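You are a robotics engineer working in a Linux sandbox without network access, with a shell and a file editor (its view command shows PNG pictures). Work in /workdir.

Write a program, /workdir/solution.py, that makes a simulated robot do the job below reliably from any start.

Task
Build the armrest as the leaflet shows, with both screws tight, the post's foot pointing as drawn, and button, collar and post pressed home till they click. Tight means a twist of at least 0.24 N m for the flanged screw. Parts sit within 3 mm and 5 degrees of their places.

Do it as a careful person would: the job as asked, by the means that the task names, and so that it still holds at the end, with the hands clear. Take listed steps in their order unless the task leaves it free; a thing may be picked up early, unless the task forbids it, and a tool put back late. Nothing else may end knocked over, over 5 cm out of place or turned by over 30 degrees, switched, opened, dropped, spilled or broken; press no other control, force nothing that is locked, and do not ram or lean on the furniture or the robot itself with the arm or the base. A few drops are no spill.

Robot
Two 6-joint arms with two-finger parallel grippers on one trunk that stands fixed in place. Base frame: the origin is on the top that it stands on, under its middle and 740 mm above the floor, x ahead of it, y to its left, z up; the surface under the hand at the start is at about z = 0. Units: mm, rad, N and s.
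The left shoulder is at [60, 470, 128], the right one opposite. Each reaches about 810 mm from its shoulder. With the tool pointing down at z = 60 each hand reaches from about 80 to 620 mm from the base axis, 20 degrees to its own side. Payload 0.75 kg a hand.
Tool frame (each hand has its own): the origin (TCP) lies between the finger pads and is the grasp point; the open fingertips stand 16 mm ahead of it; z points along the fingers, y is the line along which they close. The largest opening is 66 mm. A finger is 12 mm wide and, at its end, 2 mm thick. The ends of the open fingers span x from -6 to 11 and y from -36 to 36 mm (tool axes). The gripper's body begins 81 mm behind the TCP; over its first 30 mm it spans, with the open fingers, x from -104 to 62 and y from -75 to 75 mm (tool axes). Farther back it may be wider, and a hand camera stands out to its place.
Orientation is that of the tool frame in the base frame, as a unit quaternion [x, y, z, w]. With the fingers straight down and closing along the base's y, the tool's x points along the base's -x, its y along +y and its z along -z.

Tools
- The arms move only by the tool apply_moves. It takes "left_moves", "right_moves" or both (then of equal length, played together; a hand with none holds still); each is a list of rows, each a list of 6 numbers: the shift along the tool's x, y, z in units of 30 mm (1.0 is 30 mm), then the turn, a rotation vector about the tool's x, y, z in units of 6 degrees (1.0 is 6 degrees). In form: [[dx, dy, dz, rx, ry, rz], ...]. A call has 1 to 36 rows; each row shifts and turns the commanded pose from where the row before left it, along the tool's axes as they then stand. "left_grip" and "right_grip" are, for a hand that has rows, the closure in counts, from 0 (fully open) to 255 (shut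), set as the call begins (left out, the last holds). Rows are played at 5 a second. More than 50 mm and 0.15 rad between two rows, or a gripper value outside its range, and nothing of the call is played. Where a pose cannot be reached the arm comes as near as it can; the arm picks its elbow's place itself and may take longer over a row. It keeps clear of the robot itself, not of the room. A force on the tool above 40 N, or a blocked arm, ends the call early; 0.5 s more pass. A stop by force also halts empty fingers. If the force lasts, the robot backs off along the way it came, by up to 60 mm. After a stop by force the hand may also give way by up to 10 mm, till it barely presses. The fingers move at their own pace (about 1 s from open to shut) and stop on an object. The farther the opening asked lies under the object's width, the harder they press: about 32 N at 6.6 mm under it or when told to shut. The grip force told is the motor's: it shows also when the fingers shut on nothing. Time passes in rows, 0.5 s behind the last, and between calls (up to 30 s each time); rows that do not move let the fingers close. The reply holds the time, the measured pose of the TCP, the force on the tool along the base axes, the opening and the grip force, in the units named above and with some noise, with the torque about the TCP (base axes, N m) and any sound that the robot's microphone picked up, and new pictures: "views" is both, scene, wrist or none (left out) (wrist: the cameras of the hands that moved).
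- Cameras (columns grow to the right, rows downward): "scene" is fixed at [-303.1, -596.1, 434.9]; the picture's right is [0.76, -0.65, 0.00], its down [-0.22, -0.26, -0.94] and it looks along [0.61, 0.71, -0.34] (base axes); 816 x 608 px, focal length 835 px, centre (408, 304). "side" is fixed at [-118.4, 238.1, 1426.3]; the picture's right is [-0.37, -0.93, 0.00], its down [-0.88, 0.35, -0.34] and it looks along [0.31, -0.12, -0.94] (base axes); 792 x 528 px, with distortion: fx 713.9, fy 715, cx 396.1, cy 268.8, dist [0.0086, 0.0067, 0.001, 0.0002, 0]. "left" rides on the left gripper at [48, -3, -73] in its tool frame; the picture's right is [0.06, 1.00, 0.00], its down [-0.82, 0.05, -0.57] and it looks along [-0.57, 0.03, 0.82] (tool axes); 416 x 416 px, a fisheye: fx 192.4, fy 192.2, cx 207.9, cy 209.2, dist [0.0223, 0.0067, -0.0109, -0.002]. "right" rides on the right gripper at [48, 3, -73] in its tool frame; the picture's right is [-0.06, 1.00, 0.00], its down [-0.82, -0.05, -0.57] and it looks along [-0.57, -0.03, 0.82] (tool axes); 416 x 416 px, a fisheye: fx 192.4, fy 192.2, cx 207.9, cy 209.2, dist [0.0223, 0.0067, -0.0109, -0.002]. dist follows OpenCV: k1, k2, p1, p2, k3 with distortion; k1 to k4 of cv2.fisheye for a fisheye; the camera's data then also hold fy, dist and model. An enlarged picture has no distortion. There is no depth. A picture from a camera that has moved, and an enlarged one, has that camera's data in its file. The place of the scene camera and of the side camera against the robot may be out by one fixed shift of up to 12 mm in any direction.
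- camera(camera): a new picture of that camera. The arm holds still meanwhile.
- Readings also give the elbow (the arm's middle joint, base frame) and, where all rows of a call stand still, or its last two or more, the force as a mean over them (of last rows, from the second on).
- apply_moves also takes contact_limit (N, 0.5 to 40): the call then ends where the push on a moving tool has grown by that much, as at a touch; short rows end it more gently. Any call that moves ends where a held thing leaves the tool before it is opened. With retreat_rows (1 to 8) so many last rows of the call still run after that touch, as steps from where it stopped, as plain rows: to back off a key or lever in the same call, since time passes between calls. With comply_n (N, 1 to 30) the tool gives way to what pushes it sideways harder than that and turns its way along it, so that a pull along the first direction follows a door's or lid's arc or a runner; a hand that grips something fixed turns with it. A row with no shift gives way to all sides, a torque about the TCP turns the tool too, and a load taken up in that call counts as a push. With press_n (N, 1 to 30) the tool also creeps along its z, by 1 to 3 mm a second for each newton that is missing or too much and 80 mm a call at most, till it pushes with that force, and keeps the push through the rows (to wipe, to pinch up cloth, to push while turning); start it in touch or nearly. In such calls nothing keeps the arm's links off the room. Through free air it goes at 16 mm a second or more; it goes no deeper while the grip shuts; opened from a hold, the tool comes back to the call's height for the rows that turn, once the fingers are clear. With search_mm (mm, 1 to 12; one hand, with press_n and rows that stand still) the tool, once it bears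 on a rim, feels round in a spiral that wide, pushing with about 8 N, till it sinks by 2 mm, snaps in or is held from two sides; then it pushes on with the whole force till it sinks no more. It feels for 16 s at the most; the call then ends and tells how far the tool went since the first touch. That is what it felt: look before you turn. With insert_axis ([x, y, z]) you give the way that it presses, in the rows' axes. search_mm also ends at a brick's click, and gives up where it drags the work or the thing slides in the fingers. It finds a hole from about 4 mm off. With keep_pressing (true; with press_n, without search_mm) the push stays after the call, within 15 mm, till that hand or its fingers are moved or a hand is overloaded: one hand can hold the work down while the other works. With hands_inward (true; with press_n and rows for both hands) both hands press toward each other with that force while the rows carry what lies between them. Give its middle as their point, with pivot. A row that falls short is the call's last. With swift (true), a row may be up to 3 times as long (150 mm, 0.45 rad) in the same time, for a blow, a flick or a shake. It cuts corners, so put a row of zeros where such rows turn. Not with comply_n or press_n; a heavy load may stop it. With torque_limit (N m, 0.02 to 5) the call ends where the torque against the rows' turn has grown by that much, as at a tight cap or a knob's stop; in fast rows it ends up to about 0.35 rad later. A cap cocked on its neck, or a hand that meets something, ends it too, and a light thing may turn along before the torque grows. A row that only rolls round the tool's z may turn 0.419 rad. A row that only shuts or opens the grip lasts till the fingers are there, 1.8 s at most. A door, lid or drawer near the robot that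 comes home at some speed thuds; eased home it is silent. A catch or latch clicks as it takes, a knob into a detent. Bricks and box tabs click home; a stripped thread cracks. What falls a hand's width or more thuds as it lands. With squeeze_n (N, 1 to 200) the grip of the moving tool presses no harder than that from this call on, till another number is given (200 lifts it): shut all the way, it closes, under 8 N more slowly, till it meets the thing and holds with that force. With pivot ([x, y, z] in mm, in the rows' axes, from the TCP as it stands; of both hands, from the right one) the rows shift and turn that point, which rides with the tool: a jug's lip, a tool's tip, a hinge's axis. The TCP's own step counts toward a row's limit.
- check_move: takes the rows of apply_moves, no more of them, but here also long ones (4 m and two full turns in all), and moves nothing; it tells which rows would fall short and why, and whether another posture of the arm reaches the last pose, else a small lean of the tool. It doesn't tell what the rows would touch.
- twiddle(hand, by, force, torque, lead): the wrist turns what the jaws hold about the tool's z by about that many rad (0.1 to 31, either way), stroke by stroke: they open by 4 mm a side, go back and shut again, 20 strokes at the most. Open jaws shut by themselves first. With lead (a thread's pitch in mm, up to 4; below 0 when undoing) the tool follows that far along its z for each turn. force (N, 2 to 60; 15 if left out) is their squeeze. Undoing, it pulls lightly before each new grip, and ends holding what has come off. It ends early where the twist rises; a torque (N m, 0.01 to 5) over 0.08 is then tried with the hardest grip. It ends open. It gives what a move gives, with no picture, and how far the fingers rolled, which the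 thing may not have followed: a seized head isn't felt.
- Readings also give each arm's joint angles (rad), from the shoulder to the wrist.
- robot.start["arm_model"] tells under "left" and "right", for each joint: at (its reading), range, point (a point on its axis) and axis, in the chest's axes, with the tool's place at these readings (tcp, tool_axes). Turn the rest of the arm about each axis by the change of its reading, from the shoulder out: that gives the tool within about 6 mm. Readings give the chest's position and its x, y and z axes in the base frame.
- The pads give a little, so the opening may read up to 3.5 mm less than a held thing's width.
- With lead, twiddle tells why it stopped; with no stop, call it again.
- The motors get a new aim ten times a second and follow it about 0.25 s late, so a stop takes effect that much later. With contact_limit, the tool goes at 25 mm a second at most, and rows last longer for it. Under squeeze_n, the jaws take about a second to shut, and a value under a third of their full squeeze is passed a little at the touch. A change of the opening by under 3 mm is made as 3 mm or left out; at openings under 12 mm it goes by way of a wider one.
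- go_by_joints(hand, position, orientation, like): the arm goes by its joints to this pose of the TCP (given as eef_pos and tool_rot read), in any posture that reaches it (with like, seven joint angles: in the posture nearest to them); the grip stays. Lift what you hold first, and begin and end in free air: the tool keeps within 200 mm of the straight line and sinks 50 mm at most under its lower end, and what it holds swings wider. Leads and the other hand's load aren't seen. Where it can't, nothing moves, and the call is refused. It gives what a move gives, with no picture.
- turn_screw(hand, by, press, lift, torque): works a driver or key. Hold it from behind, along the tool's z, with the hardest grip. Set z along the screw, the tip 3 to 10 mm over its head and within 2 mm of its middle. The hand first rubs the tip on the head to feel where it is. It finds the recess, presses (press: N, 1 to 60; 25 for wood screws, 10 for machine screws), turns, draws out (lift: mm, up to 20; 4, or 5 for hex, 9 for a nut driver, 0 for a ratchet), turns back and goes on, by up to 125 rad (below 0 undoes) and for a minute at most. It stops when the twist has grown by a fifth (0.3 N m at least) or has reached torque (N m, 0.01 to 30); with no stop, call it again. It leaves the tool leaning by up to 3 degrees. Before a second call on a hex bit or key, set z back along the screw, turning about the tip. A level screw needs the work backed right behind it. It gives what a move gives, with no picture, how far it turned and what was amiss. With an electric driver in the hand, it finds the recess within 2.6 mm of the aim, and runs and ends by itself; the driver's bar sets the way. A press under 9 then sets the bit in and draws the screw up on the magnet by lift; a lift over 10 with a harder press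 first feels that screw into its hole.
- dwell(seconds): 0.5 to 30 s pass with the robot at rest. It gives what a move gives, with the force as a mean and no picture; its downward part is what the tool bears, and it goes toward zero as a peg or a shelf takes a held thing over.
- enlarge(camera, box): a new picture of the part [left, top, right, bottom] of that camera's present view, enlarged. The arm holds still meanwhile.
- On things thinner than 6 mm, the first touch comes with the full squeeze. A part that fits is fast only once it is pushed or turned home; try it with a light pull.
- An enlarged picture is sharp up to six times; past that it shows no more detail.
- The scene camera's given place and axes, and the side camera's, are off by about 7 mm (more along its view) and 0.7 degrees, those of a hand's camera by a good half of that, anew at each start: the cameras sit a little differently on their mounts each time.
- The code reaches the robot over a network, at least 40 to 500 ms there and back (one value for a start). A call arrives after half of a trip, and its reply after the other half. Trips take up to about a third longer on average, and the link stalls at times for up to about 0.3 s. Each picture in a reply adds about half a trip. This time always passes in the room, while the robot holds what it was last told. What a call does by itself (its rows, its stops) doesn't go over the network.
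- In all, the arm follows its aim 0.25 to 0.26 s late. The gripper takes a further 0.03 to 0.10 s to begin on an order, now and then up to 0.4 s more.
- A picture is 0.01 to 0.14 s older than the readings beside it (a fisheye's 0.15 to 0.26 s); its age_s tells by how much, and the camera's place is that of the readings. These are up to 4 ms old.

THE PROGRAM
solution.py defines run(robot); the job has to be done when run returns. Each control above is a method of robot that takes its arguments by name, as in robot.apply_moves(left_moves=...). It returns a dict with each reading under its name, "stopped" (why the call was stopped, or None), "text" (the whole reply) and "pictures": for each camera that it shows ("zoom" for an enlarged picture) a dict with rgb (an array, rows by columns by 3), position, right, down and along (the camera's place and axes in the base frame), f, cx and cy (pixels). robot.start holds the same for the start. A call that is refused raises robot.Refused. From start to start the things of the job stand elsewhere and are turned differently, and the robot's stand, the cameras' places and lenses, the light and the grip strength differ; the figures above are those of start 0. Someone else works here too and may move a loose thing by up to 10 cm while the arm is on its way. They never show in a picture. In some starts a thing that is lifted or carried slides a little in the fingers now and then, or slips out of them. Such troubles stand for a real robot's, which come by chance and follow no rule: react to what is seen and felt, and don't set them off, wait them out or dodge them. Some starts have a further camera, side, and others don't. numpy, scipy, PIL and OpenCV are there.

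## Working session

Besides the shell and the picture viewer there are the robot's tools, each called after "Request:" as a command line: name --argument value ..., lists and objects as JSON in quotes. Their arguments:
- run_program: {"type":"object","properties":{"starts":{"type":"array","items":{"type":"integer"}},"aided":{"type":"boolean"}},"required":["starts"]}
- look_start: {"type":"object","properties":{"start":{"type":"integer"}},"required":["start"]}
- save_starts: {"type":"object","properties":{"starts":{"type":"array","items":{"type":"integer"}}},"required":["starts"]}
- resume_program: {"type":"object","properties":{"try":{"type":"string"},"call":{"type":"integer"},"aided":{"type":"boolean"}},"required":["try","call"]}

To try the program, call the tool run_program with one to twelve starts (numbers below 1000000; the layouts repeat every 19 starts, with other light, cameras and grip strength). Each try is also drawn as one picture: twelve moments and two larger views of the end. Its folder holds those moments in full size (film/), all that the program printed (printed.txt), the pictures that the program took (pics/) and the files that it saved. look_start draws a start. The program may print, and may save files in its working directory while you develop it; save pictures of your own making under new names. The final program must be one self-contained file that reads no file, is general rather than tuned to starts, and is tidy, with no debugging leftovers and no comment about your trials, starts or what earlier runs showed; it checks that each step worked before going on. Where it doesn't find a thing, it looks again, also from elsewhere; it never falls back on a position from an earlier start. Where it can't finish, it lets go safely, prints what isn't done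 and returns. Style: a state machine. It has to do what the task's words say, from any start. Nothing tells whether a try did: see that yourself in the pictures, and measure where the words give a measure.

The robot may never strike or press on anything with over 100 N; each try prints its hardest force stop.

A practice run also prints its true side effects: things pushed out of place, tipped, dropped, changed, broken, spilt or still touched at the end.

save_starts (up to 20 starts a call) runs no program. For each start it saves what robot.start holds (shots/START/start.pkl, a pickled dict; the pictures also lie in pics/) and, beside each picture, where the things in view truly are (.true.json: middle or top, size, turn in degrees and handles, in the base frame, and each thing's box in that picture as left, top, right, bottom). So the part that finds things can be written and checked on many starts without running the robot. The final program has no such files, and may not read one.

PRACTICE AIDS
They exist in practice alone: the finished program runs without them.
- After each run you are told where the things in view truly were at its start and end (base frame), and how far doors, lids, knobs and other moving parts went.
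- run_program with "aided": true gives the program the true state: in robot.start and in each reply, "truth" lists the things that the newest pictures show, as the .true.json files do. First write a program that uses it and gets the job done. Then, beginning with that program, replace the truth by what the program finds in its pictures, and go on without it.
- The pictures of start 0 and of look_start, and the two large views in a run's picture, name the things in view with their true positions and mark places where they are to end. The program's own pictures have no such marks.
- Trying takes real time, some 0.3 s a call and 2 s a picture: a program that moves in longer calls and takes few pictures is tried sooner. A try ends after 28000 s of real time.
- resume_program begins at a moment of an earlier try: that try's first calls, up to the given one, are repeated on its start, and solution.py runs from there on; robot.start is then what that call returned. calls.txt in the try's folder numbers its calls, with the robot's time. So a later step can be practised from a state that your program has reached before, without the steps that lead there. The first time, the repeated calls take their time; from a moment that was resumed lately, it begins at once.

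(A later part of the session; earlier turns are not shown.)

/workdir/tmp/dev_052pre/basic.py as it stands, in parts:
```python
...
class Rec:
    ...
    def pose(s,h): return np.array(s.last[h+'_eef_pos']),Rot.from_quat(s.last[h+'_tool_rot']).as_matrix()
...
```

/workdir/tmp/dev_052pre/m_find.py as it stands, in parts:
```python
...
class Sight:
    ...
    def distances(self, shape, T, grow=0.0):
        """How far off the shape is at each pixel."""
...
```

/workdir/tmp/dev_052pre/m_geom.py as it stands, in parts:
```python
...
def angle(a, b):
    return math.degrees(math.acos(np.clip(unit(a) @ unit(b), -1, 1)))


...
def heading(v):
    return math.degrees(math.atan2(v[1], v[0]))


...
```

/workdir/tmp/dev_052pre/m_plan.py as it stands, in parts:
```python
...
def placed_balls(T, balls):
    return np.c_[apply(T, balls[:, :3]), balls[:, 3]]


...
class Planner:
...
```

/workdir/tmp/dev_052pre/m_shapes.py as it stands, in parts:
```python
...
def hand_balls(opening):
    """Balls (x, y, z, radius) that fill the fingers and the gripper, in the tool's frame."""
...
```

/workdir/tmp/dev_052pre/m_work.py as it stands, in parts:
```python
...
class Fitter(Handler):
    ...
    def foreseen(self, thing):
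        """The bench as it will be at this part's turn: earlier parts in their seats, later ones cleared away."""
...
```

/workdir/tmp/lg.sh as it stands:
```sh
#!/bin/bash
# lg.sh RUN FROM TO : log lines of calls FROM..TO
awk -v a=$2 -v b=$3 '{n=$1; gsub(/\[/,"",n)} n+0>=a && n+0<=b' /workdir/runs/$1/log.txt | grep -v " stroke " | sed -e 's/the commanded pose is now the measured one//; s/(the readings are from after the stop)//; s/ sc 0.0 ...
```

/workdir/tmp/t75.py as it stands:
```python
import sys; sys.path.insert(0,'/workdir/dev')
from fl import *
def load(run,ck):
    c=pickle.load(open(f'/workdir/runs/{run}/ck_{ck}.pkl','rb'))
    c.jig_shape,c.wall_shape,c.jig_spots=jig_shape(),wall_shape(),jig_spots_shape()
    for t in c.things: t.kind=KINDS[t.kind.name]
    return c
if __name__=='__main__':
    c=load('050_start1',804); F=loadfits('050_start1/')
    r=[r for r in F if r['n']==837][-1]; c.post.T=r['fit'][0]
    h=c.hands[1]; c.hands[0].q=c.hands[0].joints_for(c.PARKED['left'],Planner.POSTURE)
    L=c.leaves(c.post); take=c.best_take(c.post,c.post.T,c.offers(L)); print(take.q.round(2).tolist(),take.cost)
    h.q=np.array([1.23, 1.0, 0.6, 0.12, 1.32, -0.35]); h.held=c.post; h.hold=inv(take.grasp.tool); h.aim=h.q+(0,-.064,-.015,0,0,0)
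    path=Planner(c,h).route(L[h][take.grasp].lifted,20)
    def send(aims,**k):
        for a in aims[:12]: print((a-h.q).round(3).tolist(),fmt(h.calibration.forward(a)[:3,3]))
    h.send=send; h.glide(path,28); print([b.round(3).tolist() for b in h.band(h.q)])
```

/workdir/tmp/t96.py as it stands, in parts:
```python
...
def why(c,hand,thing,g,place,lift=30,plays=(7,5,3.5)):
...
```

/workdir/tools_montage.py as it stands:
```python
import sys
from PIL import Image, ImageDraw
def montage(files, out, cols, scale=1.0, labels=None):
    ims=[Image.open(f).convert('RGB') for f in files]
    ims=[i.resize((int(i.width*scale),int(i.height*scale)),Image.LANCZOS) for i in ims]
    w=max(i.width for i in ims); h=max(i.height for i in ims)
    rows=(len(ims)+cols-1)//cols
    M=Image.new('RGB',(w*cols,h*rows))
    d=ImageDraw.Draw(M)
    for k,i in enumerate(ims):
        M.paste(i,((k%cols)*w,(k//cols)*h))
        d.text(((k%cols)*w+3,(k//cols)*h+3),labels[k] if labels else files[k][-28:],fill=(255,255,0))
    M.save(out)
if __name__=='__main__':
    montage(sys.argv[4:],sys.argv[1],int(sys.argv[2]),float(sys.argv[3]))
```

```bash
cd /workdir/tmp; cat t96.py; ls ../runs/053_start37/ck_*
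```

```text
import sys; sys.path.insert(0,'/workdir/dev'); sys.path.insert(0,'/workdir/tmp')
from t75 import *
def why(c,hand,thing,g,place,lift=30,plays=(7,5,3.5)):
    pl=Planner(c,hand,thing); T=place@g.tool
    if T[2, 2] > (0.1 if T[2, 3] > 50 else -0.5) or abs(T[2, 1]) > 0.52: return None
    J=[]
    for goal in (T, T @ pose(-Stance.BACK * EZ), shifted(T, lift * EZ)):
        q=pl.joints(goal,J[0] if J else None)
        if q is None:
            q=hand.joints_for(goal,Planner.POSTURE,0.0)
            return 'joints %d %s'%(len(J),None if q is None else (q.round(2).tolist(),round(pl.stretch(q))))
        J.append(q)
    load=max(hand.calibration.loads(q)[1,0] for q in J[::2])
    return 'load %.3f arm %.0f stretch %.0f'%(load,pl.room.clearance(arm_balls(hand,J[0])),max(pl.stretch(q) for q in J))+' '+str([np.round(pl.elbow_room(T,min(66,round(g.width+2*p)),place),1).tolist() for p in plays])
if __name__=='__main__':
  for run,ck in (('051_start36',858),('051_start37',742)):
    c=load(run,ck); c.note=lambda *a:None; s=c.post
    print(run,fmt(c.jig[:3,3]),fmt(s.T[:3,3]),fmt(s.T[:3,2]),fmt(c.leaflet.T[:3,3]),heading(c.leaflet.T[:3,0]))
    for h in c.hands:
        for g in s.kind.grasps:
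            w=why(c,h,s,g,s.T)
            if w and 'None' not in w: print(h.side,g.point[2],round(angle(g.tool[:3,2],EZ)),w)
    L=c.leaves(s)
    for h in L: print(h.side,[(g.point[2],round(angle(g.tool[:3,2],EZ)),round(g.tool[0,2],1),round(st.cost,1)) for g,st in L[h].items()])
../runs/053_start37/ck_61.pkl
../runs/053_start37/ck_63.pkl
```

```bash
cd /workdir/dev; cat m_shapes.py | sed -n 1,226p
```

```text
from m_vision import *


# ---------------------------------------------------------------------------
# What things look like. A part's frame has z = 0 at its underside as the leaflet draws it.
# The jig's frame lies on the bench under the pad's middle, its y along the pad.
# ---------------------------------------------------------------------------
STUD, STUD_TOP, PAD_TOP = 85.0, 50.0, 38.0
RACK, RACK_TOP, RACK_PITCH = (-125.0, -30.0), 18.0, 45.0
HOLDER, HOLDER_TOP = (70.0, -210.0), 50.0
BOARDS = ((0, 0, 65, 145), (*RACK, 20, 75), (*HOLDER, 30, 40))
LEVELS = (0.0, 11.8, RACK_TOP, 22.0, PAD_TOP, 42.0, STUD_TOP)
BOSS, BOSS_TOP, FLANGE_TOP, TOWER_TOP = 53.0, 24.0, 8.0, 100.0


def add_board(shape, x, y, a, b):
    """A wooden board, screwed down at its corners."""
    shape.solid(x, y, 0, 11.8, a, b)
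    shape.rectangle(x, y, 11.6, a - 0.1, b - 0.1, trim=2)
    shape.rectangle(x, y, 0.2, a, b, up=-1, trim=2, weight=0.3)
    for s in (1, -1):
        for t in (1, -1):
            shape.ring(x + s * (a - 8), y + t * (b - 8), 12.1, 3.35, weight=0.6)


def studs_shape():
    """The pad's two threaded studs. The pad lies a little loose in its cradle."""
    shape = Shape(0.8)
    for y in (STUD, -STUD):
        shape.drum(0, y, PAD_TOP, STUD_TOP - 1.5, 6.35, weight=0.5)
        shape.ring(0, y, STUD_TOP - 1.5, 6.35, lean=1)
        shape.ring(0, y, STUD_TOP, 4.3, out=-1, weight=0.5)
        shape.ring(0, y, STUD_TOP - 0.9, 3.0, out=-1, weight=2)
    return shape


def jig_shape():
    shape = Shape(3.0)
    for board in BOARDS:
        add_board(shape, *board)
    for s in (1, -1):
        for t in (1, -1):
            shape.block(s * 50.3, t * 70, 12, 27.8, 6.6, 14.7, trim=2, weight=0.7)
        shape.block(0, s * 128.1, 12, 27.8, 24.8, 6.9, trim=2, weight=0.7)
    shape.solid(0, 0, 12, PAD_TOP, 42.5, 120)
    shape.block(*RACK, 12, RACK_TOP, 12, 62, trim=2, weight=0.7)
    for k, radius in ((1, 3.15), (0, 3.15), (-1, 6.05)):
        shape.ring(RACK[0], RACK[1] + k * RACK_PITCH, RACK_TOP, radius, out=-1)
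    shape.block(*HOLDER, 12, HOLDER_TOP, 19.9, 29.9, trim=3, inset=0.8, weight=0.7)
    shape.solid(-10, 205, 0, 21.5, 90, 16)
    return shape


def jig_spots_shape():
    """What is not wood on the jig: the pad, its studs and the screws in the boards."""
    shape = Shape()
    shape.solid(0, 0, 12, PAD_TOP, 42.5, 120)
    for side in (1, -1):
        shape.drum(0, side * STUD, PAD_TOP, STUD_TOP, 6, weight=0)
    for x, y, a, b in BOARDS:
        for s, t in ((1, 1), (1, -1), (-1, 1), (-1, -1)):
            shape.drum(x + s * (a - 8), y + t * (b - 8), 11, 13, 3.3, weight=0)
    shape.solid(*HOLDER, 12, HOLDER_TOP, 11, 21)
    return shape


def strap_shape(step, thickness, a, b):
    """A flat bar with a hole for each stud."""
    shape = Shape(step)
    shape.block(0, 0, 0, thickness, a, b, trim=1)
    shape.boxes = []
    shape.solid(0, 0, 0, thickness, STUD - 8, b)
    for s in (1, -1):
        shape.ring(s * STUD, 0, thickness, 7.05, out=-1, weight=2)
        shape.ring(s * STUD, 0, 0, 7.05, up=-1, out=-1)
        shape.solid(s * (STUD + 8 + a) / 2, 0, 0, thickness, (a - STUD - 8) / 2, b)
        shape.solid(0, s * (8 + b) / 2, 0, thickness, a, (b - 8) / 2)
    return shape


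def add_boss(shape):
    shape.drum(BOSS, 0, FLANGE_TOP, BOSS_TOP, 9.3)
    shape.ring(BOSS, 0, BOSS_TOP - 0.3, 9.2)
    shape.ring(BOSS, 0, BOSS_TOP - 1, 6.35, out=-1)
    return shape


def sleeve_shape():
    shape = strap_shape(1.5, FLANGE_TOP, 100, 21)
    shape.block(0, 0, FLANGE_TOP, TOWER_TOP, 25.6, 15.6, trim=2, inset=0.65, foot=False)
    shape.boxes.pop()
    shape.tube(FLANGE_TOP, TOWER_TOP, 25.6, 15.6, 1.5)
    return add_boss(shape)


def boss_shape():
    """The sleeve with no edges but those of its boss."""
    shape = Shape(0.8)
    shape.solid(0, 0, 0, FLANGE_TOP - 1, 100, 21)
    shape.solid(0, 0, 0, TOWER_TOP + 1, 27, 17)
    return add_boss(shape)


def screw_shape():
    shape = Shape(0.8)
    shape.drum(0, 0, 0, 12, 2.85, weight=0.5)
    shape.ring(0, 0, 0.3, 2.7, up=-1, weight=0.5)
    shape.drum(0, 0, 12, 13, 10, weight=0)
    shape.ring(0, 0, 12.5, 10, lean=0.2)
    shape.ring(0, 0, 12.3, 10, up=-1, weight=0.3)
    shape.drum(0, 0, 13, 16, 5.4, weight=0.3)
    shape.ring(0, 0, 13, 5.4, up=-1, weight=0.3)
    shape.ring(0, 0, 16, 5.4, lean=1, weight=0.3)
    return shape


def spring_shape():
    shape = Shape(0.8)
    shape.drum(0, 0, 0, 26, 5.4)
    shape.ring(0, 0, 25.5, 5.4)
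    shape.ring(0, 0, 0.5, 5.4, up=-1)
    return shape


def button_shape():
    shape = Shape(1.0)
    shape.drum(0, 0, 0, 20.5, 13.5)
    shape.ring(0, 0, 0, 13.5, up=-1)
    shape.ring(0, 0, 20.5, 13.5, lean=1)
    shape.ring(0, 0, 22, 12, weight=0.5)
    shape.ring(0, 0, 0, 10, up=-1, out=-1)
    return shape


def collar_shape():
    shape = Shape(1.2)
    shape.block(0, 0, 0, 17, 29.2, 19.2, trim=3, inset=0.85)
    shape.rectangle(0, 0, 0, 26, 16, up=-1, out=-1)
    shape.boxes.pop()
    shape.tube(0, 17, 29.2, 19.2, 2)
    return shape


def post_shape():
    shape = Shape(2.0)
    shape.block(0, 0, 2, 150, 20, 10, trim=2, foot=True)
    shape.block(0, 36.5, 150, 155, 24, 48.5, trim=1)
    return shape


def driver_shape(handle=1.0, shaft=0.4, bit=2.0, shoulder=1.0):
    """The screwdriver stands on its tip. The arguments weigh the edges of its sections."""
    shape = Shape(1.2)
    shape.lathe([(0, 0.4), (3, 2.45), (14, 2.45)], weight=bit)
    shape.ring(0, 0, 14, 2.45, up=0, weight=shoulder)
    shape.lathe([(14, 2.45), (40, 2.45)], weight=shaft)
    shape.lathe([(40, 2.45), (99, 2.45)], weight=0.4 * handle)
    shape.lathe([(99, 5), (102, 11.1), (105, 12.9), (109, 13.5), (118, 12.3), (124, 12.6), (139, 15.3), (149, 16.2),
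                 (169, 16.7), (191, 17), (196, 16.2), (200, 11.8), (203, 4)], weight=handle)
    for z, radius in ((109, 13.4), (123.6, 12.6), (184.2, 16.9)):
        shape.ring(0, 0, z, radius, up=0, weight=handle)
    return shape


def leaflet_shape():
    """The stand's sheet leans back toward +x from its front edge, which runs along y."""
    shape = Shape(6.0)
    shape.line((0, -210, 0.5), (0, 210, 0.5), -EX, EZ, weight=2)
    for s in (1, -1):
        shape.line((0, s * 210, 1), (140, s * 210, 265), -EX, s * EY)
    for front in np.r_[0:80:7, 84:140:14]:
        shape.solid((front + 195) / 2, 0, 0, 1.9 * (front + (7 if front < 80 else 14)), (195 - front) / 2, 210)
    return shape


def stand_shape():
    """The robot's own foot and the feet of its arms, in the base frame."""
    shape = Shape()
    shape.drum(0, 0, 0, 130, 60, weight=0)
    shape.drum(-30, 0, 0, 900, 60, weight=0)
    for side in (1, -1):
        shape.drum(60, side * 470, 0, 22, 112, weight=0)
    return shape


def wall_shape():
    """The walls of the corner that the bench stands in, in the jig's frame."""
    shape = Shape()
    shape.solid(0, 712, 0, 2000, 2000, 100)
    shape.solid(490, 0, 0, 2000, 100, 2000)
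    return shape


TIP = vec(3.4, 0, 16)       # the middle of the fingertips' ends in the tool's frame


def finger_shape(opening):
    """The edges of both fingertips as their own camera sees them, in the tool's frame."""
    shape = Shape(1.5, swell=0.01)
    for s in (1, -1):
        corners = TIP + (FINGER_OUTLINE + (0, opening / 2, 0)) * (1, s, 1)
        shape.line(corners[1], corners[1] + (7, s * 16.43, -36), -EZ, EX, trim=1.5)
        shape.line(corners[-1], corners[-2], -EZ, EX, trim=1.5)
        shape.line(corners[0], corners[-1], -EZ, EX, trim=1, weight=2)
    return shape


FINGER_OUTLINE = np.array([(5.14, 0, 0), (5.14, 1.54, 0), (16, 26, -55), (22, 26, -57), (25, 30, -64), (24, 31, -72),
                           (16, 34, -78), (16, 34, -92), (-22, 7, -92), (-37, 7, -70), (-21.7, 4.7, -46), (-5.14, 0, 0)])


@functools.cache
def hand_balls(opening):
    """Balls (x, y, z, radius) that fill the fingers and the gripper, in the tool's frame."""
    balls = []
    for height in (0.5, 4, 8, 13, 19, 26, 35, 46, 58, 72, 86):
        back = min(height, 62)
        inner, outer = 0.1 * back, 1.54 + 0.45 * back
        near, far, radius = 5.14 + 0.2 * back + 8 * (height > 50), -5.14 - 0.4 * back, 0.5 + 0.08 * back
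        for x in (near - radius, (near + far) / 2, far + radius):
            for y in (inner + radius, outer - radius):
                balls += [(TIP[0] + x, s * (opening / 2 + y), TIP[2] - height, radius) for s in (1, -1)]
    balls += [(x, y, -85, 12) for x in (-14, 0, 14) for y in (-63, -42, -21, 0, 21, 42, 63)]
    balls += [(x, y, -98, 17) for x in (-24, 24) for y in (-58, -29, 0, 29, 58)]
    balls += [(53, 0, -80, 15), (-55, 0, -130, 22), (-85, 0, -128, 30), (0, 0, -135, 32), (0, 0, -170, 32), (0, 0, -200, 34)]
    return np.array(balls)
```

```bash
cd /workdir/tmp; cat > t103.py <<'E'
from t96 import *
c=load('053_start37',61); c.note=lambda *a:None; s=c.post
print(fmt(c.jig[:3,3]),fmt(s.T[:3,3]),fmt(s.T[:3,2]),fmt(s.T[:3,1]),fmt(c.leaflet.T[:3,3]),heading(c.leaflet.T[:3,0]),[h.calibration.x[:13].round(3).tolist() for h in c.hands])
for tag,ctx in (('now',contextlib.nullcontext()),('foreseen',c.foreseen(s))):
  with ctx:
    print(tag)
    for h in c.hands:
        for g in s.kind.grasps:
            w=why(c,h,s,g,s.T)
            if w and 'None' not in w: print(h.side,g.point[2],round(angle(g.tool[:3,2],EZ)),w)
E
python t103.py; cd ..; python tools_montage.py tmp/m.png 1 1.0 runs/053_start37/pics/000_side.png 2>/dev/null || ls runs/053_start37/pics | head
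```

```text
[392.7 -10.1 0.0] [551.9 -3.6 20.2] [-0.10 -0.99 0.03] [-0.98 0.10 0.14] [582.3 29.5 0.2] 0.22054346013292556 [[-0.001, -0.0, 0.009, -0.001, -0.054, 0.042, -0.005, -0.0, -0.005, -9.909, 2.116, -0.292, 0.005], [-0.003, -0.005, 0.0, 0.004, 0.018, 0.033, 0.005, 0.001, 0.004, 0.952, 5.902, 0.377, -0.002]]
now
right 122.0 107 load 0.855 arm 60 stretch 591 [[12.2, -1.6], [12.5, -1.6], [12.7, -1.6]]
right 122.0 98 joints 0 ([0.56, 1.15, 0.31, 0.17, 1.7, -0.91], 605)
right 122.0 118 load 0.828 arm 60 stretch 565 [[11.8, -2.0], [12.1, -2.0], [12.3, -2.0]]
right 111.0 107 load 0.867 arm 60 stretch 597 [[11.9, -2.8], [12.1, -2.8], [12.3, -2.8]]
right 111.0 118 load 0.839 arm 60 stretch 571 [[11.5, -3.1], [11.8, -3.1], [12.0, -3.1]]
right 95.0 107 joints 0 ([0.56, 1.08, 0.47, 0.29, 1.51, -0.93], 600)
right 45.0 120 joints 0 ([0.57, 1.1, 0.49, 0.48, 1.33, -0.96], 599)
foreseen
right 122.0 107 load 0.855 arm 60 stretch 591 [[12.2, -1.6], [12.5, -1.6], [12.7, -1.6]]
right 122.0 98 joints 0 ([0.56, 1.15, 0.31, 0.17, 1.7, -0.91], 605)
right 122.0 118 load 0.828 arm 60 stretch 565 [[11.8, -2.0], [12.1, -2.0], [12.3, -2.0]]
right 111.0 107 load 0.867 arm 60 stretch 597 [[11.9, -2.8], [12.1, -2.8], [12.3, -2.8]]
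right 111.0 118 load 0.839 arm 60 stretch 571 [[11.5, -3.1], [11.8, -3.1], [12.0, -3.1]]
right 95.0 107 joints 0 ([0.56, 1.08, 0.47, 0.29, 1.51, -0.93], 600)
right 45.0 120 joints 0 ([0.57, 1.1, 0.49, 0.48, 1.33, -0.96], 599)
```

```bash
cd /workdir/tmp; cat > t103.py <<'E'
from t96 import *
c=load('053_start37',61); c.note=lambda *a:None; s=c.post
h=c.hands[1]; pl=Planner(c,h,s)
for g in s.kind.grasps[:6]:
    T=s.T@g.tool
    if T[2,2]>-0.5: continue
    balls = hand_balls(27); margins = np.interp(balls[:, 2], (-80, -20, 16), (7, 3, 1)); balls = np.c_[balls[:, :3], balls[:, 3] + margins]
    for back in (0,12,28):
        pb=placed_balls(T@pose(-back*EZ),balls); D=pl.room.distances(pb[:,:3],slice(None))-pb[:,3]
        i,j=np.unravel_index(D.argmin(),D.shape)
        print(round(angle(g.tool[:3,2],EZ)),fmt(T[:3,3]),fmt(T[:3,2]),back,'%.1f'%D.min(),'ball',fmt(balls[j]),fmt(pb[j]),'solid',fmt(pl.room.middles[i]),fmt(pl.room.halves[i]))
E
python t103.py
```

```text
107 [540.9 -123.9 32.2] [-0.11 0.28 -0.95] 0 -1.6 ball [14.0 -63.0 -85.0 19.0] [610.1 -167.4 100.9 19.0] solid [700.9 29.8 46.5] [76.5 210.0 46.5]
107 [540.9 -123.9 32.2] [-0.11 0.28 -0.95] 12 2.6 ball [0.0 -63.0 -85.0 19.0] [613.3 -157.3 116.0 19.0] solid [704.4 29.8 53.2] [73.0 210.0 53.2]
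107 [540.9 -123.9 32.2] [-0.11 0.28 -0.95] 28 8.2 ball [0.0 -63.0 -85.0 19.0] [615.0 -161.7 131.3 19.0] solid [708.0 29.7 59.8] [69.5 210.0 59.8]
98 [541.0 -122.5 32.0] [-0.13 0.12 -0.98] 0 -2.2 ball [-14.0 -63.0 -85.0 19.0] [615.5 -125.8 108.3 19.0] solid [704.4 29.8 53.2] [73.0 210.0 53.2]
98 [541.0 -122.5 32.0] [-0.13 0.12 -0.98] 12 1.8 ball [-14.0 -63.0 -85.0 19.0] [617.0 -127.3 120.1 19.0] solid [704.4 29.8 53.2] [73.0 210.0 53.2]
98 [541.0 -122.5 32.0] [-0.13 0.12 -0.98] 28 7.1 ball [-14.0 -63.0 -85.0 19.0] [619.1 -129.3 135.8 19.0] solid [708.0 29.7 59.8] [69.5 210.0 59.8]
118 [540.7 -125.5 32.3] [-0.08 0.45 -0.89] 0 -1.9 ball [0.0 -63.0 -85.0 19.0] [609.4 -170.7 98.9 19.0] solid [700.9 29.8 46.5] [76.5 210.0 46.5]
118 [540.7 -125.5 32.3] [-0.08 0.45 -0.89] 12 2.8 ball [14.0 -63.0 -85.0 19.0] [608.2 -188.5 103.4 19.0] solid [700.9 29.8 46.5] [76.5 210.0 46.5]
118 [540.7 -125.5 32.3] [-0.08 0.45 -0.89] 28 8.6 ball [0.0 -63.0 -85.0 19.0] [611.6 -183.4 123.7 19.0] solid [704.4 29.8 53.2] [73.0 210.0 53.2]
```

View /workdir/tmp/m.png

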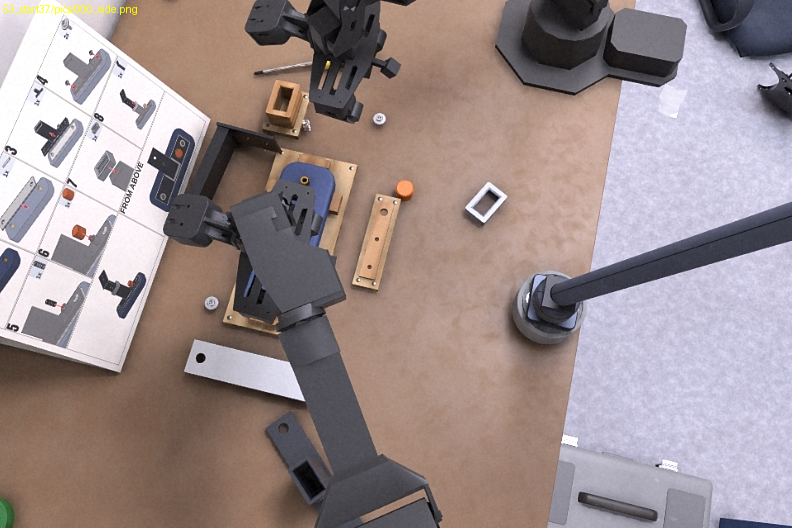

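```bash
cd /workdir; tmp/lg.sh 053_start41 97 312 175 | grep -v " jig " | sed -e 's/ moved \[[^]]*\]//'| head -70
```

```text
97 148s confirm l plate sh 1.00 n 464 p [395.4 28.2 39.8] tilt 0 ERR [0.28 0.59 -0.20] yaw -90 tilt 0 z 38.0 #19
97 148s refit l plate sh 1.00 n 464 p [395.4 28.1 40.0] tilt 0 ERR [0.29 0.44 0.05] yaw -90 tilt 0 z 38.0 #20
97 148s state  SLEEVE
103 152s refit l pad sh 0.89 n 107 p [395.2 27.9 44.1] tilt 0 ERR [0.1 0.3 13.1] yaw -90 tilt 0 z 12.0 #21
103 152s pick l sleeve 31.20 10.00 0.75 45
107 157s inspect l sleeve sh 0.87 n 968 sc 1.71 p [416.1 367.4 48.9] tilt 0 ERR [-0.41 -0.28 -1.05] yaw -14 tilt 0 z 0.0 #22
108 157s key l 0.00 -0.00
109 157s key l 0.00 -28.80
116 166s at grasp l [0.55 0.28 -0.43] [3.7 -1.1 -1.6]
118 168s closed l 30.50 32.70 31.20
119 170s leave l 10.06 0.40 39
125 175s refit l pad sh 0.81 n 70 p [394.7 27.8 44.1] tilt 0 ERR [-0.4 0.1 13.1] yaw -90 tilt 0 z 12.0 #23
125 175s hold l sleeve sh 0.51 n 263 p [394.6 25.2 120.8] tilt 2 ERR [-0.5 -1.4 17.8] yaw -90 tilt 0 z 52.0 #24
130 181s refit l pad sh 0.71 n 77 p [395.1 27.5 44.0] tilt 0 ERR [-0.0 -0.2 13.0] yaw -90 tilt 0 z 12.0 #25
130 181s hold l sleeve sh 0.73 n 184 p [394.2 28.5 106.5] tilt 3 ERR [-0.9 0.9 14.5] yaw -90 tilt 1 z 41.0 #26
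139 191s lowered l 14.87 [-3.1 4.1 10.5] [0.4 0.7 6.9]
140 194s rubbed l 14.69 [-1.8 3.7 11.3] [1.0 -0.1 6.7]
140 194s felt l -7.09 [-1.8 3.7 11.3]
145 196s refit l pad sh 0.75 n 85 p [395.6 28.3 44.0] tilt 0 ERR [0.5 -0.3 13.0] yaw -90 tilt 0 z 12.0 #27
145 196s hold l sleeve sh 0.58 n 128 p [395.1 28.6 104.2] tilt 1 ERR [-0.0 -0.0 10.2] yaw -90 tilt 0 z 44.0 #28
149 202s lowered l 10.51 [-4.7 2.9 9.8] [0.4 -0.8 2.6]
150 205s rubbed l 10.46 [-6.3 6.3 9.3] [0.8 -1.1 2.5]
155 207s refit l pad sh 0.77 n 83 p [395.7 28.5 43.9] tilt 0 ERR [0.5 -0.2 12.9] yaw -90 tilt 0 z 12.0 #29
155 207s hold l sleeve sh 0.79 n 194 p [396.0 31.9 96.8] tilt 3 ERR [-0.1 2.3 3.8] yaw -90 tilt 0 z 43.0 #30
165 219s lowered l 8.09 [-1.1 -1.0 6.4] [2.9 -1.7 0.2]
171 222s refit l pad sh 0.74 n 61 p [395.9 28.0 43.9] tilt 0 ERR [-0.2 0.3 12.9] yaw -90 tilt 0 z 12.0 #31
171 222s hold l sleeve sh 0.80 n 219 p [396.8 26.3 105.0] tilt 1 ERR [0.7 0.7 4.0] yaw -91 tilt 3 z 47.0 #32
180 232s lowered l 12.34 [-2.2 3.4 8.0] [0.2 -2.8 4.4]
183 233s refit l pad sh 0.65 n 79 p [395.9 27.6 43.9] tilt 0 ERR [-0.2 -0.0 12.9] yaw -90 tilt 0 z 12.0 #33
183 233s hold l sleeve sh 0.74 n 200 p [396.2 24.1 104.6] tilt 2 ERR [0.0 0.5 4.6] yaw -90 tilt 1 z 50.0 #34
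193 244s lowered l 4.11 [-1.7 1.9 10.1] [0.4 1.0 -3.8]
194 247s rubbed l 3.41 [0.3 -0.2 16.4] [0.8 0.6 -4.5]
201 251s refit l pad sh 0.82 n 94 p [396.2 28.0 44.0] tilt 0 ERR [0.1 0.4 13.0] yaw -90 tilt 0 z 12.0 #35
201 251s hold l sleeve sh 0.75 n 192 p [397.3 28.4 104.5] tilt 2 ERR [0.2 0.8 4.5] yaw -90 tilt 1 z 50.0 #36
211 262s lowered l 4.45 [-7.8 8.3 6.5] [-0.3 -1.6 -3.5]
212 264s rubbed l 3.51 [-0.5 -0.1 14.4] [0.1 -1.9 -4.4]
217 267s refit l pad sh 0.79 n 92 p [396.0 27.6 44.0] tilt 0 ERR [-0.2 -0.1 13.0] yaw -90 tilt 0 z 12.0 #37
217 267s hold l sleeve sh 0.79 n 203 p [395.1 28.8 107.2] tilt 2 ERR [-0.1 1.2 4.2] yaw -90 tilt 1 z 52.0 #38
225 276s lowered l 12.31 [-2.0 4.9 11.8] [1.8 -0.0 4.3]
226 279s rubbed l 12.39 [-1.0 4.1 12.0] [2.2 -0.6 4.4]
229 280s refit l pad sh 0.79 n 81 p [396.2 27.0 44.0] tilt 0 ERR [0.1 0.4 13.0] yaw -90 tilt 0 z 12.0 #39
229 280s hold l sleeve sh 0.77 n 201 p [397.3 27.8 104.6] tilt 2 ERR [0.1 0.2 4.6] yaw -90 tilt 1 z 50.0 #40
229 TROUBLE SLEEVE Trouble: the sleeve does not go in ['step', 'do_sleeve', 'mount', 'set_in', 'enter']
235 289s hold l sleeve sh 0.77 n 731 p [416.3 365.8 62.8] tilt 5 ERR [-0.2 -0.9 3.8] yaw -15 tilt 4 z 2.0 #41
238 293s put l sleeve [-1.5 -1.3 4.9] [-4.8 0.8 7.6]
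247 302s refit l pad sh 0.86 n 105 p [396.3 27.5 44.1] tilt 0 ERR [0.2 0.9 13.1] yaw -90 tilt 0 z 12.0 #42
255 312s large  sleeve sh 0.86 n 1402 sc 1.61 moved  p [415.6 365.7 49.4] tilt 0 ERR [0.07 -0.92 -0.58] yaw -14 tilt 0 z 0.0 #43
255 312s pick l sleeve 31.20 20.00 1.66 45
259 319s inspect l sleeve sh 0.88 n 944 sc 1.70 p [416.2 365.3 48.9] tilt 1 ERR [0.69 -1.39 -1.13] yaw -14 tilt 0 z 0.0 #44
260 319s key l 0.00 -0.00
261 319s key l 0.00 -44.80
267 327s at grasp l [0.35 0.05 -0.31] [3.4 -1.6 -2.9]
269 329s closed l 30.50 33.10 31.20
270 330s leave l 20.11 0.65 39
276 336s refit l pad sh 0.92 n 28 p [396.1 28.0 44.1] tilt 0 ERR [-0.0 1.4 13.1] yaw -90 tilt 0 z 12.0 #45
276 336s hold l sleeve sh 0.85 n 401 p [396.4 28.4 126.5] tilt 0 ERR [-0.76 0.72 0.50] yaw -90 tilt 0 z 76.0 #46
280 340s refit l pad sh 0.77 n 95 p [396.7 27.1 44.1] tilt 0 ERR [0.5 0.5 13.1] yaw -90 tilt 0 z 12.0 #47
280 340s hold l sleeve sh 0.84 n 413 p [397.7 27.3 106.0] tilt 1 ERR [0.56 -0.37 1.04] yaw -90 tilt 1 z 54.0 #48
289 349s lowered l 7.84 [-3.7 5.4 8.9] [-1.58 -1.23 -0.16]
289 349s felt l -0.24 [-3.7 5.4 8.9]
293 351s refit l pad sh 0.83 n 102 p [396.2 27.0 44.2] tilt 0 ERR [0.1 0.4 13.2] yaw -90 tilt 0 z 12.0 #49
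293 351s hold l sleeve sh 0.85 n 416 p [394.6 26.1 106.1] tilt 1 ERR [0.51 0.46 0.05] yaw -91 tilt 1 z 54.0 #50
303 361s lowered l 0.36 [-0.8 -0.2 3.9] [0.7 0.2 -7.7]
308 365s confirm l sleeve sh 0.75 n 843 p [397.3 26.2 92.2] tilt 3 ERR [1.14 -1.43 0.23] yaw -90 tilt 0 z 42.0 #51
309 365s key l 0.00 -0.00
310 365s key l 0.00 -44.80
310 365s refit l sleeve sh 0.78 n 900 p [396.5 27.5 92.1] tilt 0 ERR [0.39 -0.08 0.11] yaw -90 tilt 0 z 42.0 #52
310 365s state  INSERT
310 365s pick r screw 20 1.59 1.46 34
```

```bash
cd /workdir/dev; cat fl.py; sed -n 150,406p m_vision.py
```

```text
"""loads fits.pkl of a run with its pictures"""
import sys; sys.path.insert(0,'/workdir/dev')
from aid import *
from util import *
import glob,re
def loadfits(run):
    d=(f'/workdir/runs/{run}' if os.path.isdir(f'/workdir/runs/{run}') else sorted(glob.glob(f'/workdir/runs/{run}*'))[0]).rstrip('/'); F=[]; f=open(d+'/fits.pkl','rb')
    while True:
        try: F.append(pickle.load(f))
        except Exception: break
    pics=sorted(glob.glob(d+'/pics/*.png'),key=lambda p:int(os.path.basename(p).split('_')[0])); pics=[p for p in pics if not os.path.basename(p).startswith('000')]
    calls=[int(l.split()[0]) for l in open(d+'/calls.txt') if l.split()[-1] in('camera','enlarge')]
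    m=dict(zip(calls[::-1],pics[::-1]))
    for r in F: r['paths']=[m.get(int(v[0].split('_')[0])) if v[0] else None for v in r['views']]; r['run']=os.path.basename(d)
    return F
def views_of(r):
    V=[]
    for p,(fn,T,valid) in zip(r['paths'],r['views']):
        v=View(loadpic(p)); v.T=T; v.valid=np.unpackbits(valid)[:v.valid.size].reshape(v.valid.shape); V.append(v)
    return sorted(V,key=lambda v:v.f)
JS=jig_shape()
def others_of(r): return [(KINDS[k].shape,T,1.0) for k,T in r['things']]+[(JS,r['jig'],-0.6)]
def err_of(r,T):
    p=apply(T,KINDS[r['kind']].middle)
    if not r['truth'] or r['shift0'] is None: return None
    return min((p-apply(r['shift0'],t['centre']) for t in r['truth']),key=np.linalg.norm)
    def tube(self, z0, z1, a, b, bevel):
        """Fills a block whose top has the bevelled mouth that takes the post."""
        self.rectangle(0, 0, z1, 20.6 + bevel, 10.6 + bevel, out=-1, weight=0.5)
        self.rectangle(0, 0, z1 - bevel, 20.6, 10.6, out=-1, weight=0.7)
        self.solid(0, 0, z0, z1 - 2.5, a, b)
        for s in (1, -1):
            self.solid(s * (a + 23) / 2, 0, z1 - 3.5, z1, (a - 23) / 2, b)
            self.solid(0, s * (b + 13) / 2, z1 - 3.5, z1, a, (b - 13) / 2)

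    def drum(self, x, y, z0, z1, radius, weight=1.0):
        self.drums.append(vec(x, y, radius, z0, z1))
        if weight:
            self.limbs.append((x, y, z0, z1, radius, radius, weight))

    def lathe(self, profile, weight=1.0):
        """A body turned about z, given by heights and radii."""
        for (z0, r0), (z1, r1) in zip(profile, profile[1:]):
            self.drums.append(vec(0, 0, min(r0, r1), z0, z1))
            self.limbs.append((0, 0, z0, z1, r0, r1, weight))

    def ball(self):
        """The middle and radius of a ball round all that the shape fills."""
        solids = self.boxes + [(vec(x, y, (z0 + z1) / 2), vec(r, r, (z1 - z0) / 2)) for x, y, r, z0, z1 in self.drums]
        low, high = np.min([m - h for m, h in solids], 0), np.max([m + h for m, h in solids], 0)
        return (low + high) / 2, np.linalg.norm(high - low) / 2

    def edges(self, eye):
        """Points, tangents, outward directions and weights of the edges that face the eye."""
        P, n1, n2 = self.rows[:, :3], self.rows[:, 6:9], self.rows[:, 9:12]
        sight = unit(eye - P)
        keep = np.maximum((sight * n1).sum(1), (sight * n2).sum(1)) > 0.06
        out = [np.c_[self.rows[keep, :6], (n1 + n2)[keep], self.rows[keep, 12]]]
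        for x, y, z0, z1, r0, r1, weight in self.limbs:
            slope = (r1 - r0) / (z1 - z0)
            cosine = (r0 + slope * (eye[2] - z0)) / (math.hypot(eye[0] - x, eye[1] - y) + 1e-9)
            if abs(cosine) < 0.75:
                count = max(2, round(math.hypot(z1 - z0, r1 - r0) / self.step))
                along = (np.arange(count)[:, None] + 0.5) / count * (z1 - z0)
                for side in (1, -1):
                    a = math.atan2(eye[1] - y, eye[0] - x) + side * math.acos(cosine)
                    c, s = math.cos(a), math.sin(a)
                    rows = np.tile(vec(x + r0 * c, y + r0 * s, z0, slope * c, slope * s, 1, c, s, -slope, weight), (count, 1))
                    rows[:, :3] += along * rows[:, 3:6]
                    out.append(rows)
        out = np.vstack(out)
        return out[:, :3], out[:, 3:6], out[:, 6:9], out[:, 9]

    def entry(self, eye, d, grow=-0.4):
        """After how many of the steps d each ray from the eye meets the shape (all in its own frame)."""
        d = np.where(np.abs(d) < 1e-9, 1e-9, d)
        spans = []
        for middle, half in self.boxes:
            half = np.maximum(half + grow, 0.05)
            t0, t1 = (middle - half - eye) / d, (middle + half - eye) / d
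            spans.append((np.minimum(t0, t1).max(1), np.maximum(t0, t1).min(1)))
        for x, y, radius, z0, z1 in self.drums:
            o = eye[:2] - (x, y)
            a, b = (d[:, :2] ** 2).sum(1), d[:, :2] @ o
            s = np.sqrt(np.maximum(b * b - a * (o @ o - (radius + grow) ** 2), 0))
            t0, t1 = (z0 - grow - eye[2]) / d[:, 2], (z1 + grow - eye[2]) / d[:, 2]
            spans.append((np.maximum((-b - s) / a, np.minimum(t0, t1)), np.minimum((-b + s) / a, np.maximum(t0, t1))))
        return np.min([np.where((near < far) & (far > 0), near, np.inf) for near, far in spans] + [np.full(len(d), np.inf)], 0)

    def hides(self, eye, points, grow=-0.4):
        return self.entry(eye, points - eye, grow) < 1


def seen_edges(view, shape, T, others=(), margin=2):
    """The shape's edge points that the view shows, as points, tangents, outward directions, weights."""
    eye = view.T[:3, 3]
    own_eye = apply(inv(T), eye)
    P, tangent, outward, weight = shape.edges(own_eye)
    keep = view.shows(view.project(apply(T, P)), margin)
    keep[keep] = ~shape.hides(own_eye, P[keep] + 0.5 * outward[keep])
    for other, place, grow in others:
        back = inv(place)
        keep[keep] = ~other.hides(apply(back, eye), apply(back @ T, P[keep]), grow)
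    return P[keep], tangent[keep], outward[keep], weight[keep]


def edge_normals(view, P, tangent, outward):
    """Pixels of edge points and the unit normals of the edges there."""
    u = view.project(P)
    t = unit(view.project(P + 0.1 * tangent) - u)
    n = np.c_[t[:, 1], -t[:, 0]]
    flip = ((view.project(P + 0.1 * outward) - u) * n).sum(1) < 0
    n[flip] *= -1
    return u, n


def edge_steps(view, u, n, reach, count=4):
    """The strongest colour steps along the normals, as offsets (px) and strengths."""
    offsets = np.arange(-math.ceil(reach) - 2, math.ceil(reach) + 3, 1.0)
    line = u[:, None] + offsets[None, :, None] * n[:, None]
    t = np.c_[-n[:, 1], n[:, 0]][:, None]
    profile = sum(sample(view.smooth, line + s * t) for s in (-1.2, 0, 1.2)) / 3
    step = np.linalg.norm(profile[:, 2:] - profile[:, :-2], axis=2) / (2 + 0.012 * profile[:, 1:-1].mean(2))
    a, b, c = step[:, :-2], step[:, 1:-1], step[:, 2:]
    peak = (b >= a) & (b > c) & (b > 1.6) & view.shows(line[:, 2:-2], 1)
    where = offsets[2:-2] + 0.5 * (a - c) / np.minimum(a - 2 * b + c, -1e-6)
    strength = np.where(peak, b, 0)
    order = np.argsort(-strength, 1)[:, :count]
    strength = np.take_along_axis(strength, order, 1)
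    return np.where(strength > 0, np.take_along_axis(where, order, 1), 1e3), strength


class Fit:
    """A fitted pose with its covariance, the share of edges that were found, and their number."""

    def __init__(self, T, cov=None, share=0.0, count=0, rms=9.0):
        self.T, self.share, self.count, self.rms = T, share, count, rms
        self.cov = np.eye(6) * 1e4 if cov is None else cov
        self.score = 0.0

    @property
    def p(self):
        return self.T[:3, 3]


def carried(offset):
    """Maps a body's twist at its origin to its twist at a point this far from there."""
    lever = np.eye(6)
    lever[:3, 3:] = cross(np.eye(3), np.asarray(offset, float)).T
    return lever


def spread(shift, turn, axes=np.eye(3), offset=(0, 0, 0)):
    """Information matrix for standard deviations in mm and degrees along the given axes, at a point of a body."""
    info = np.zeros((6, 6))
    info[:3, :3] = axes @ np.diag(1 / (np.ones(3) * shift) ** 2) @ axes.T
    info[3:, 3:] = axes @ np.diag(1 / np.radians(np.ones(3) * turn) ** 2) @ axes.T
    return carried(offset).T @ info @ carried(offset)


def pixel_jacobian(view, P, origin):
    """Change of the pixels of points per twist about the origin: N x 2 x 6."""
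    u = view.project(P)
    J = np.stack([(view.project(P + 0.01 * e) - u) / 0.01 for e in np.eye(3)], -1)
    return np.concatenate([J, cross((P - origin)[:, None], J)], -1)


def fit_shape(views, shape, start, prior, others=(), reach=(8, 4, 2.5), centre=None):
    """Moves a shape from its start pose till its edges lie on the pictures' edges.

    `prior` is the information matrix of the pose about `centre` (by default the start)."""
    centre = start if centre is None else centre
    T, result, grown, swell = start.copy(), Fit(start), 0.0, shape.swell
    for radius in reach:
        data = []
        for view in views:
            P, tangent, outward, weight = seen_edges(view, shape, T, others)
            if len(P):
                u, n = edge_normals(view, apply(T, P), tangent @ T[:3, :3].T, outward @ T[:3, :3].T)
                data.append((view, P, u, n, weight) + edge_steps(view, u, n, radius))
        if not data:
            return Fit(start)
        for scale in np.geomspace(radius, max(0.35 * radius, 1.1), 4):
            H, g = np.pad(prior, (0, 1)), np.r_[prior @ gap(centre, T), -grown / swell ** 2]
            H[6, 6] = swell ** -2
            residuals, weights = [], []
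            for view, P, u, n, weight, offset, strength in data:
                W = apply(T, P)
                J = np.einsum("ni,nij->nj", n, pixel_jacobian(view, W, T[:3, 3]))
                J = np.c_[J, np.linalg.norm(J[:, :3], axis=1)]
                r = offset - (((view.project(W) - u) * n).sum(1) + grown * J[:, 6])[:, None]
                trust = strength / (strength + 8)
                best = np.argmax(trust * np.exp(-0.5 * (r / scale) ** 2) - 1e-9 * np.abs(r), 1)[:, None]
                r, trust = np.take_along_axis(r, best, 1)[:, 0], np.take_along_axis(trust, best, 1)[:, 0]
                w = weight * trust * np.clip(1 - (r / (1.5 * scale)) ** 2, 0, 1) ** 2
                w = w * min(1.0, 120 / len(P)) / (0.45 * scale) ** 2
                H += (J.T * w) @ J
                g += (J.T * w) @ np.where(w > 0, r, 0)
                residuals.append(r)
                weights.append(weight)
            step = np.linalg.solve(H, g)
            T, grown = nudged(T, step[:6]), np.clip(grown + step[6], -2 * swell, 2 * swell)
        r, w = np.concatenate(residuals), np.concatenate(weights)
        good = np.abs(r) < 1.2
        result = Fit(T, np.linalg.inv(H)[:6, :6], (w * good).sum() / w.sum(), int(good.sum()),
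                     float(np.sqrt(np.mean(r[good] ** 2))) if good.any() else 9.0)
    return result


def scatter(views, shape, centre, prior, others, count=3):
    """Coarse search: draws poses from the prior and breeds those whose edges lie best on the pictures' edges."""
    random, sets = np.random.default_rng(0), []
    for view in views:
        P, tangent, outward, weight = seen_edges(view, shape, centre, others)
        if len(P) > 5:
            some = random.permutation(len(P))[:140]
            P, tangent, outward = apply(centre, P[some]), tangent[some] @ centre[:3, :3].T, outward[some] @ centre[:3, :3].T
            n = edge_normals(view, P, tangent, outward)[1]
            J = np.einsum("ni,nij->nj", n, pixel_jacobian(view, P, centre[:3, 3]))
            sets.append((view, P - centre[:3, 3], direction_bins(n), weight[some], J))
    if not sets:
        return []
    metric = sum(J.T @ J for *_, J in sets) / sum(len(J) for *_, J in sets)
    twists, cov = np.zeros((1, 6)), 1.3 * np.linalg.inv(prior)
    for blur, draws, kept in ((5, 3000, 150), (5, 1200, 80), (2.5, 1000, 60), (2.5, 600, 40), (1.5, 600, 60)):
        noise = random.multivariate_normal(np.zeros(6), cov, draws, check_valid="ignore")
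        twists = np.r_[twists, twists[np.arange(draws) % len(twists)] + noise]
        turns, scores = Rotation.from_rotvec(twists[:, 3:]).as_matrix().transpose(0, 2, 1), 0.0
        for view, P, bins, weight, _ in sets:
            col, row = np.rint(view.project(P @ turns + centre[:3, 3] + twists[:, None, :3])).astype(int).transpose(2, 0, 1)
            scores += view.edge_maps(blur)[bins, row.clip(0, view.height - 1), col.clip(0, view.width - 1)] @ weight
        scores = scores * (1 + blur) / sum(weight.sum() for *_, weight, _ in sets) - 0.008 * ((twists @ prior) * twists).sum(1)
        twists, cov = twists[np.argsort(-scores)[:kept]], np.linalg.inv(6 * prior + 5 * metric / blur ** 2)
    found = []
    for twist in twists:
        if all((twist - other) @ metric @ (twist - other) > 9 for other in found):
            found.append(twist)
    return [nudged(centre, twist) for twist in found[:count]]


def best_fit(views, shape, centre, prior, others):
    """The pose within the prior that suits the pictures best."""
    def merit(fit):
        error = gap(fit.T, centre)
        return fit.share - 0.2 * fit.rms - 0.004 * error @ prior @ error

    fits = [fit_shape(views, shape, T, prior, others, (5, 3, 2), centre) for T in scatter(views, shape, centre, prior, others)]
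    return max(fits + [fit_shape(views, shape, centre, prior, others, (10, 6, 3, 2))], key=merit)


def direction_bins(normals):
    return np.round(np.arctan2(normals[:, 1], normals[:, 0]) / (math.pi / 8)).astype(int) % 8


def shift_scores(view, u, n, weight, reach, blur=1.5):
    """Mean edge likeness of edge points for every shift of the picture within the reach."""
    maps = np.pad(view.edge_maps(blur), ((0, 0), (reach, reach + 1), (reach, reach + 1)))
    size = 2 * reach + 1
    score = np.zeros((size, size), np.float32)
    for (col, row), k, w in zip(np.round(u).astype(int), direction_bins(n), weight):
        score += w * maps[k, row:row + size, col:col + size]
    return score / max(weight.sum(), 1e-9)


def search_shape(view, shape, T, reach, others=(), turns=(0,), axis=None, blur=1.5, limit=500):
    """Coarse search: swings the shape round the camera and turns it about an axis through it."""
    eye, best = view.T[:3, 3], (-1.0, T)
    P, tangent, outward, weight = seen_edges(view, shape, T, others)
    if len(P) < 8:
        return best
    every = len(P) // limit + 1
    P, tangent, outward, weight = P[::every], tangent[::every], outward[::every], weight[::every]
    middle = apply(T, P).mean(0)
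    for degrees in turns:
        turned = pose(middle, about(middle - eye if axis is None else axis, degrees)) @ pose(-middle) @ T
        u, n = edge_normals(view, apply(turned, P), tangent @ turned[:3, :3].T, outward @ turned[:3, :3].T)
        keep = view.shows(u, 0)
        score = shift_scores(view, u[keep], n[keep], weight[keep], reach, blur) * keep.mean()
        row, col = np.unravel_index(np.argmax(score), score.shape)
        if score[row, col] > best[0]:
            moved = view.rays(view.project(middle) + (col - reach, row - reach))
            best = (float(score[row, col]), pose(eye, turn_onto(middle - eye, moved)) @ pose(-eye) @ turned)
    return best
```

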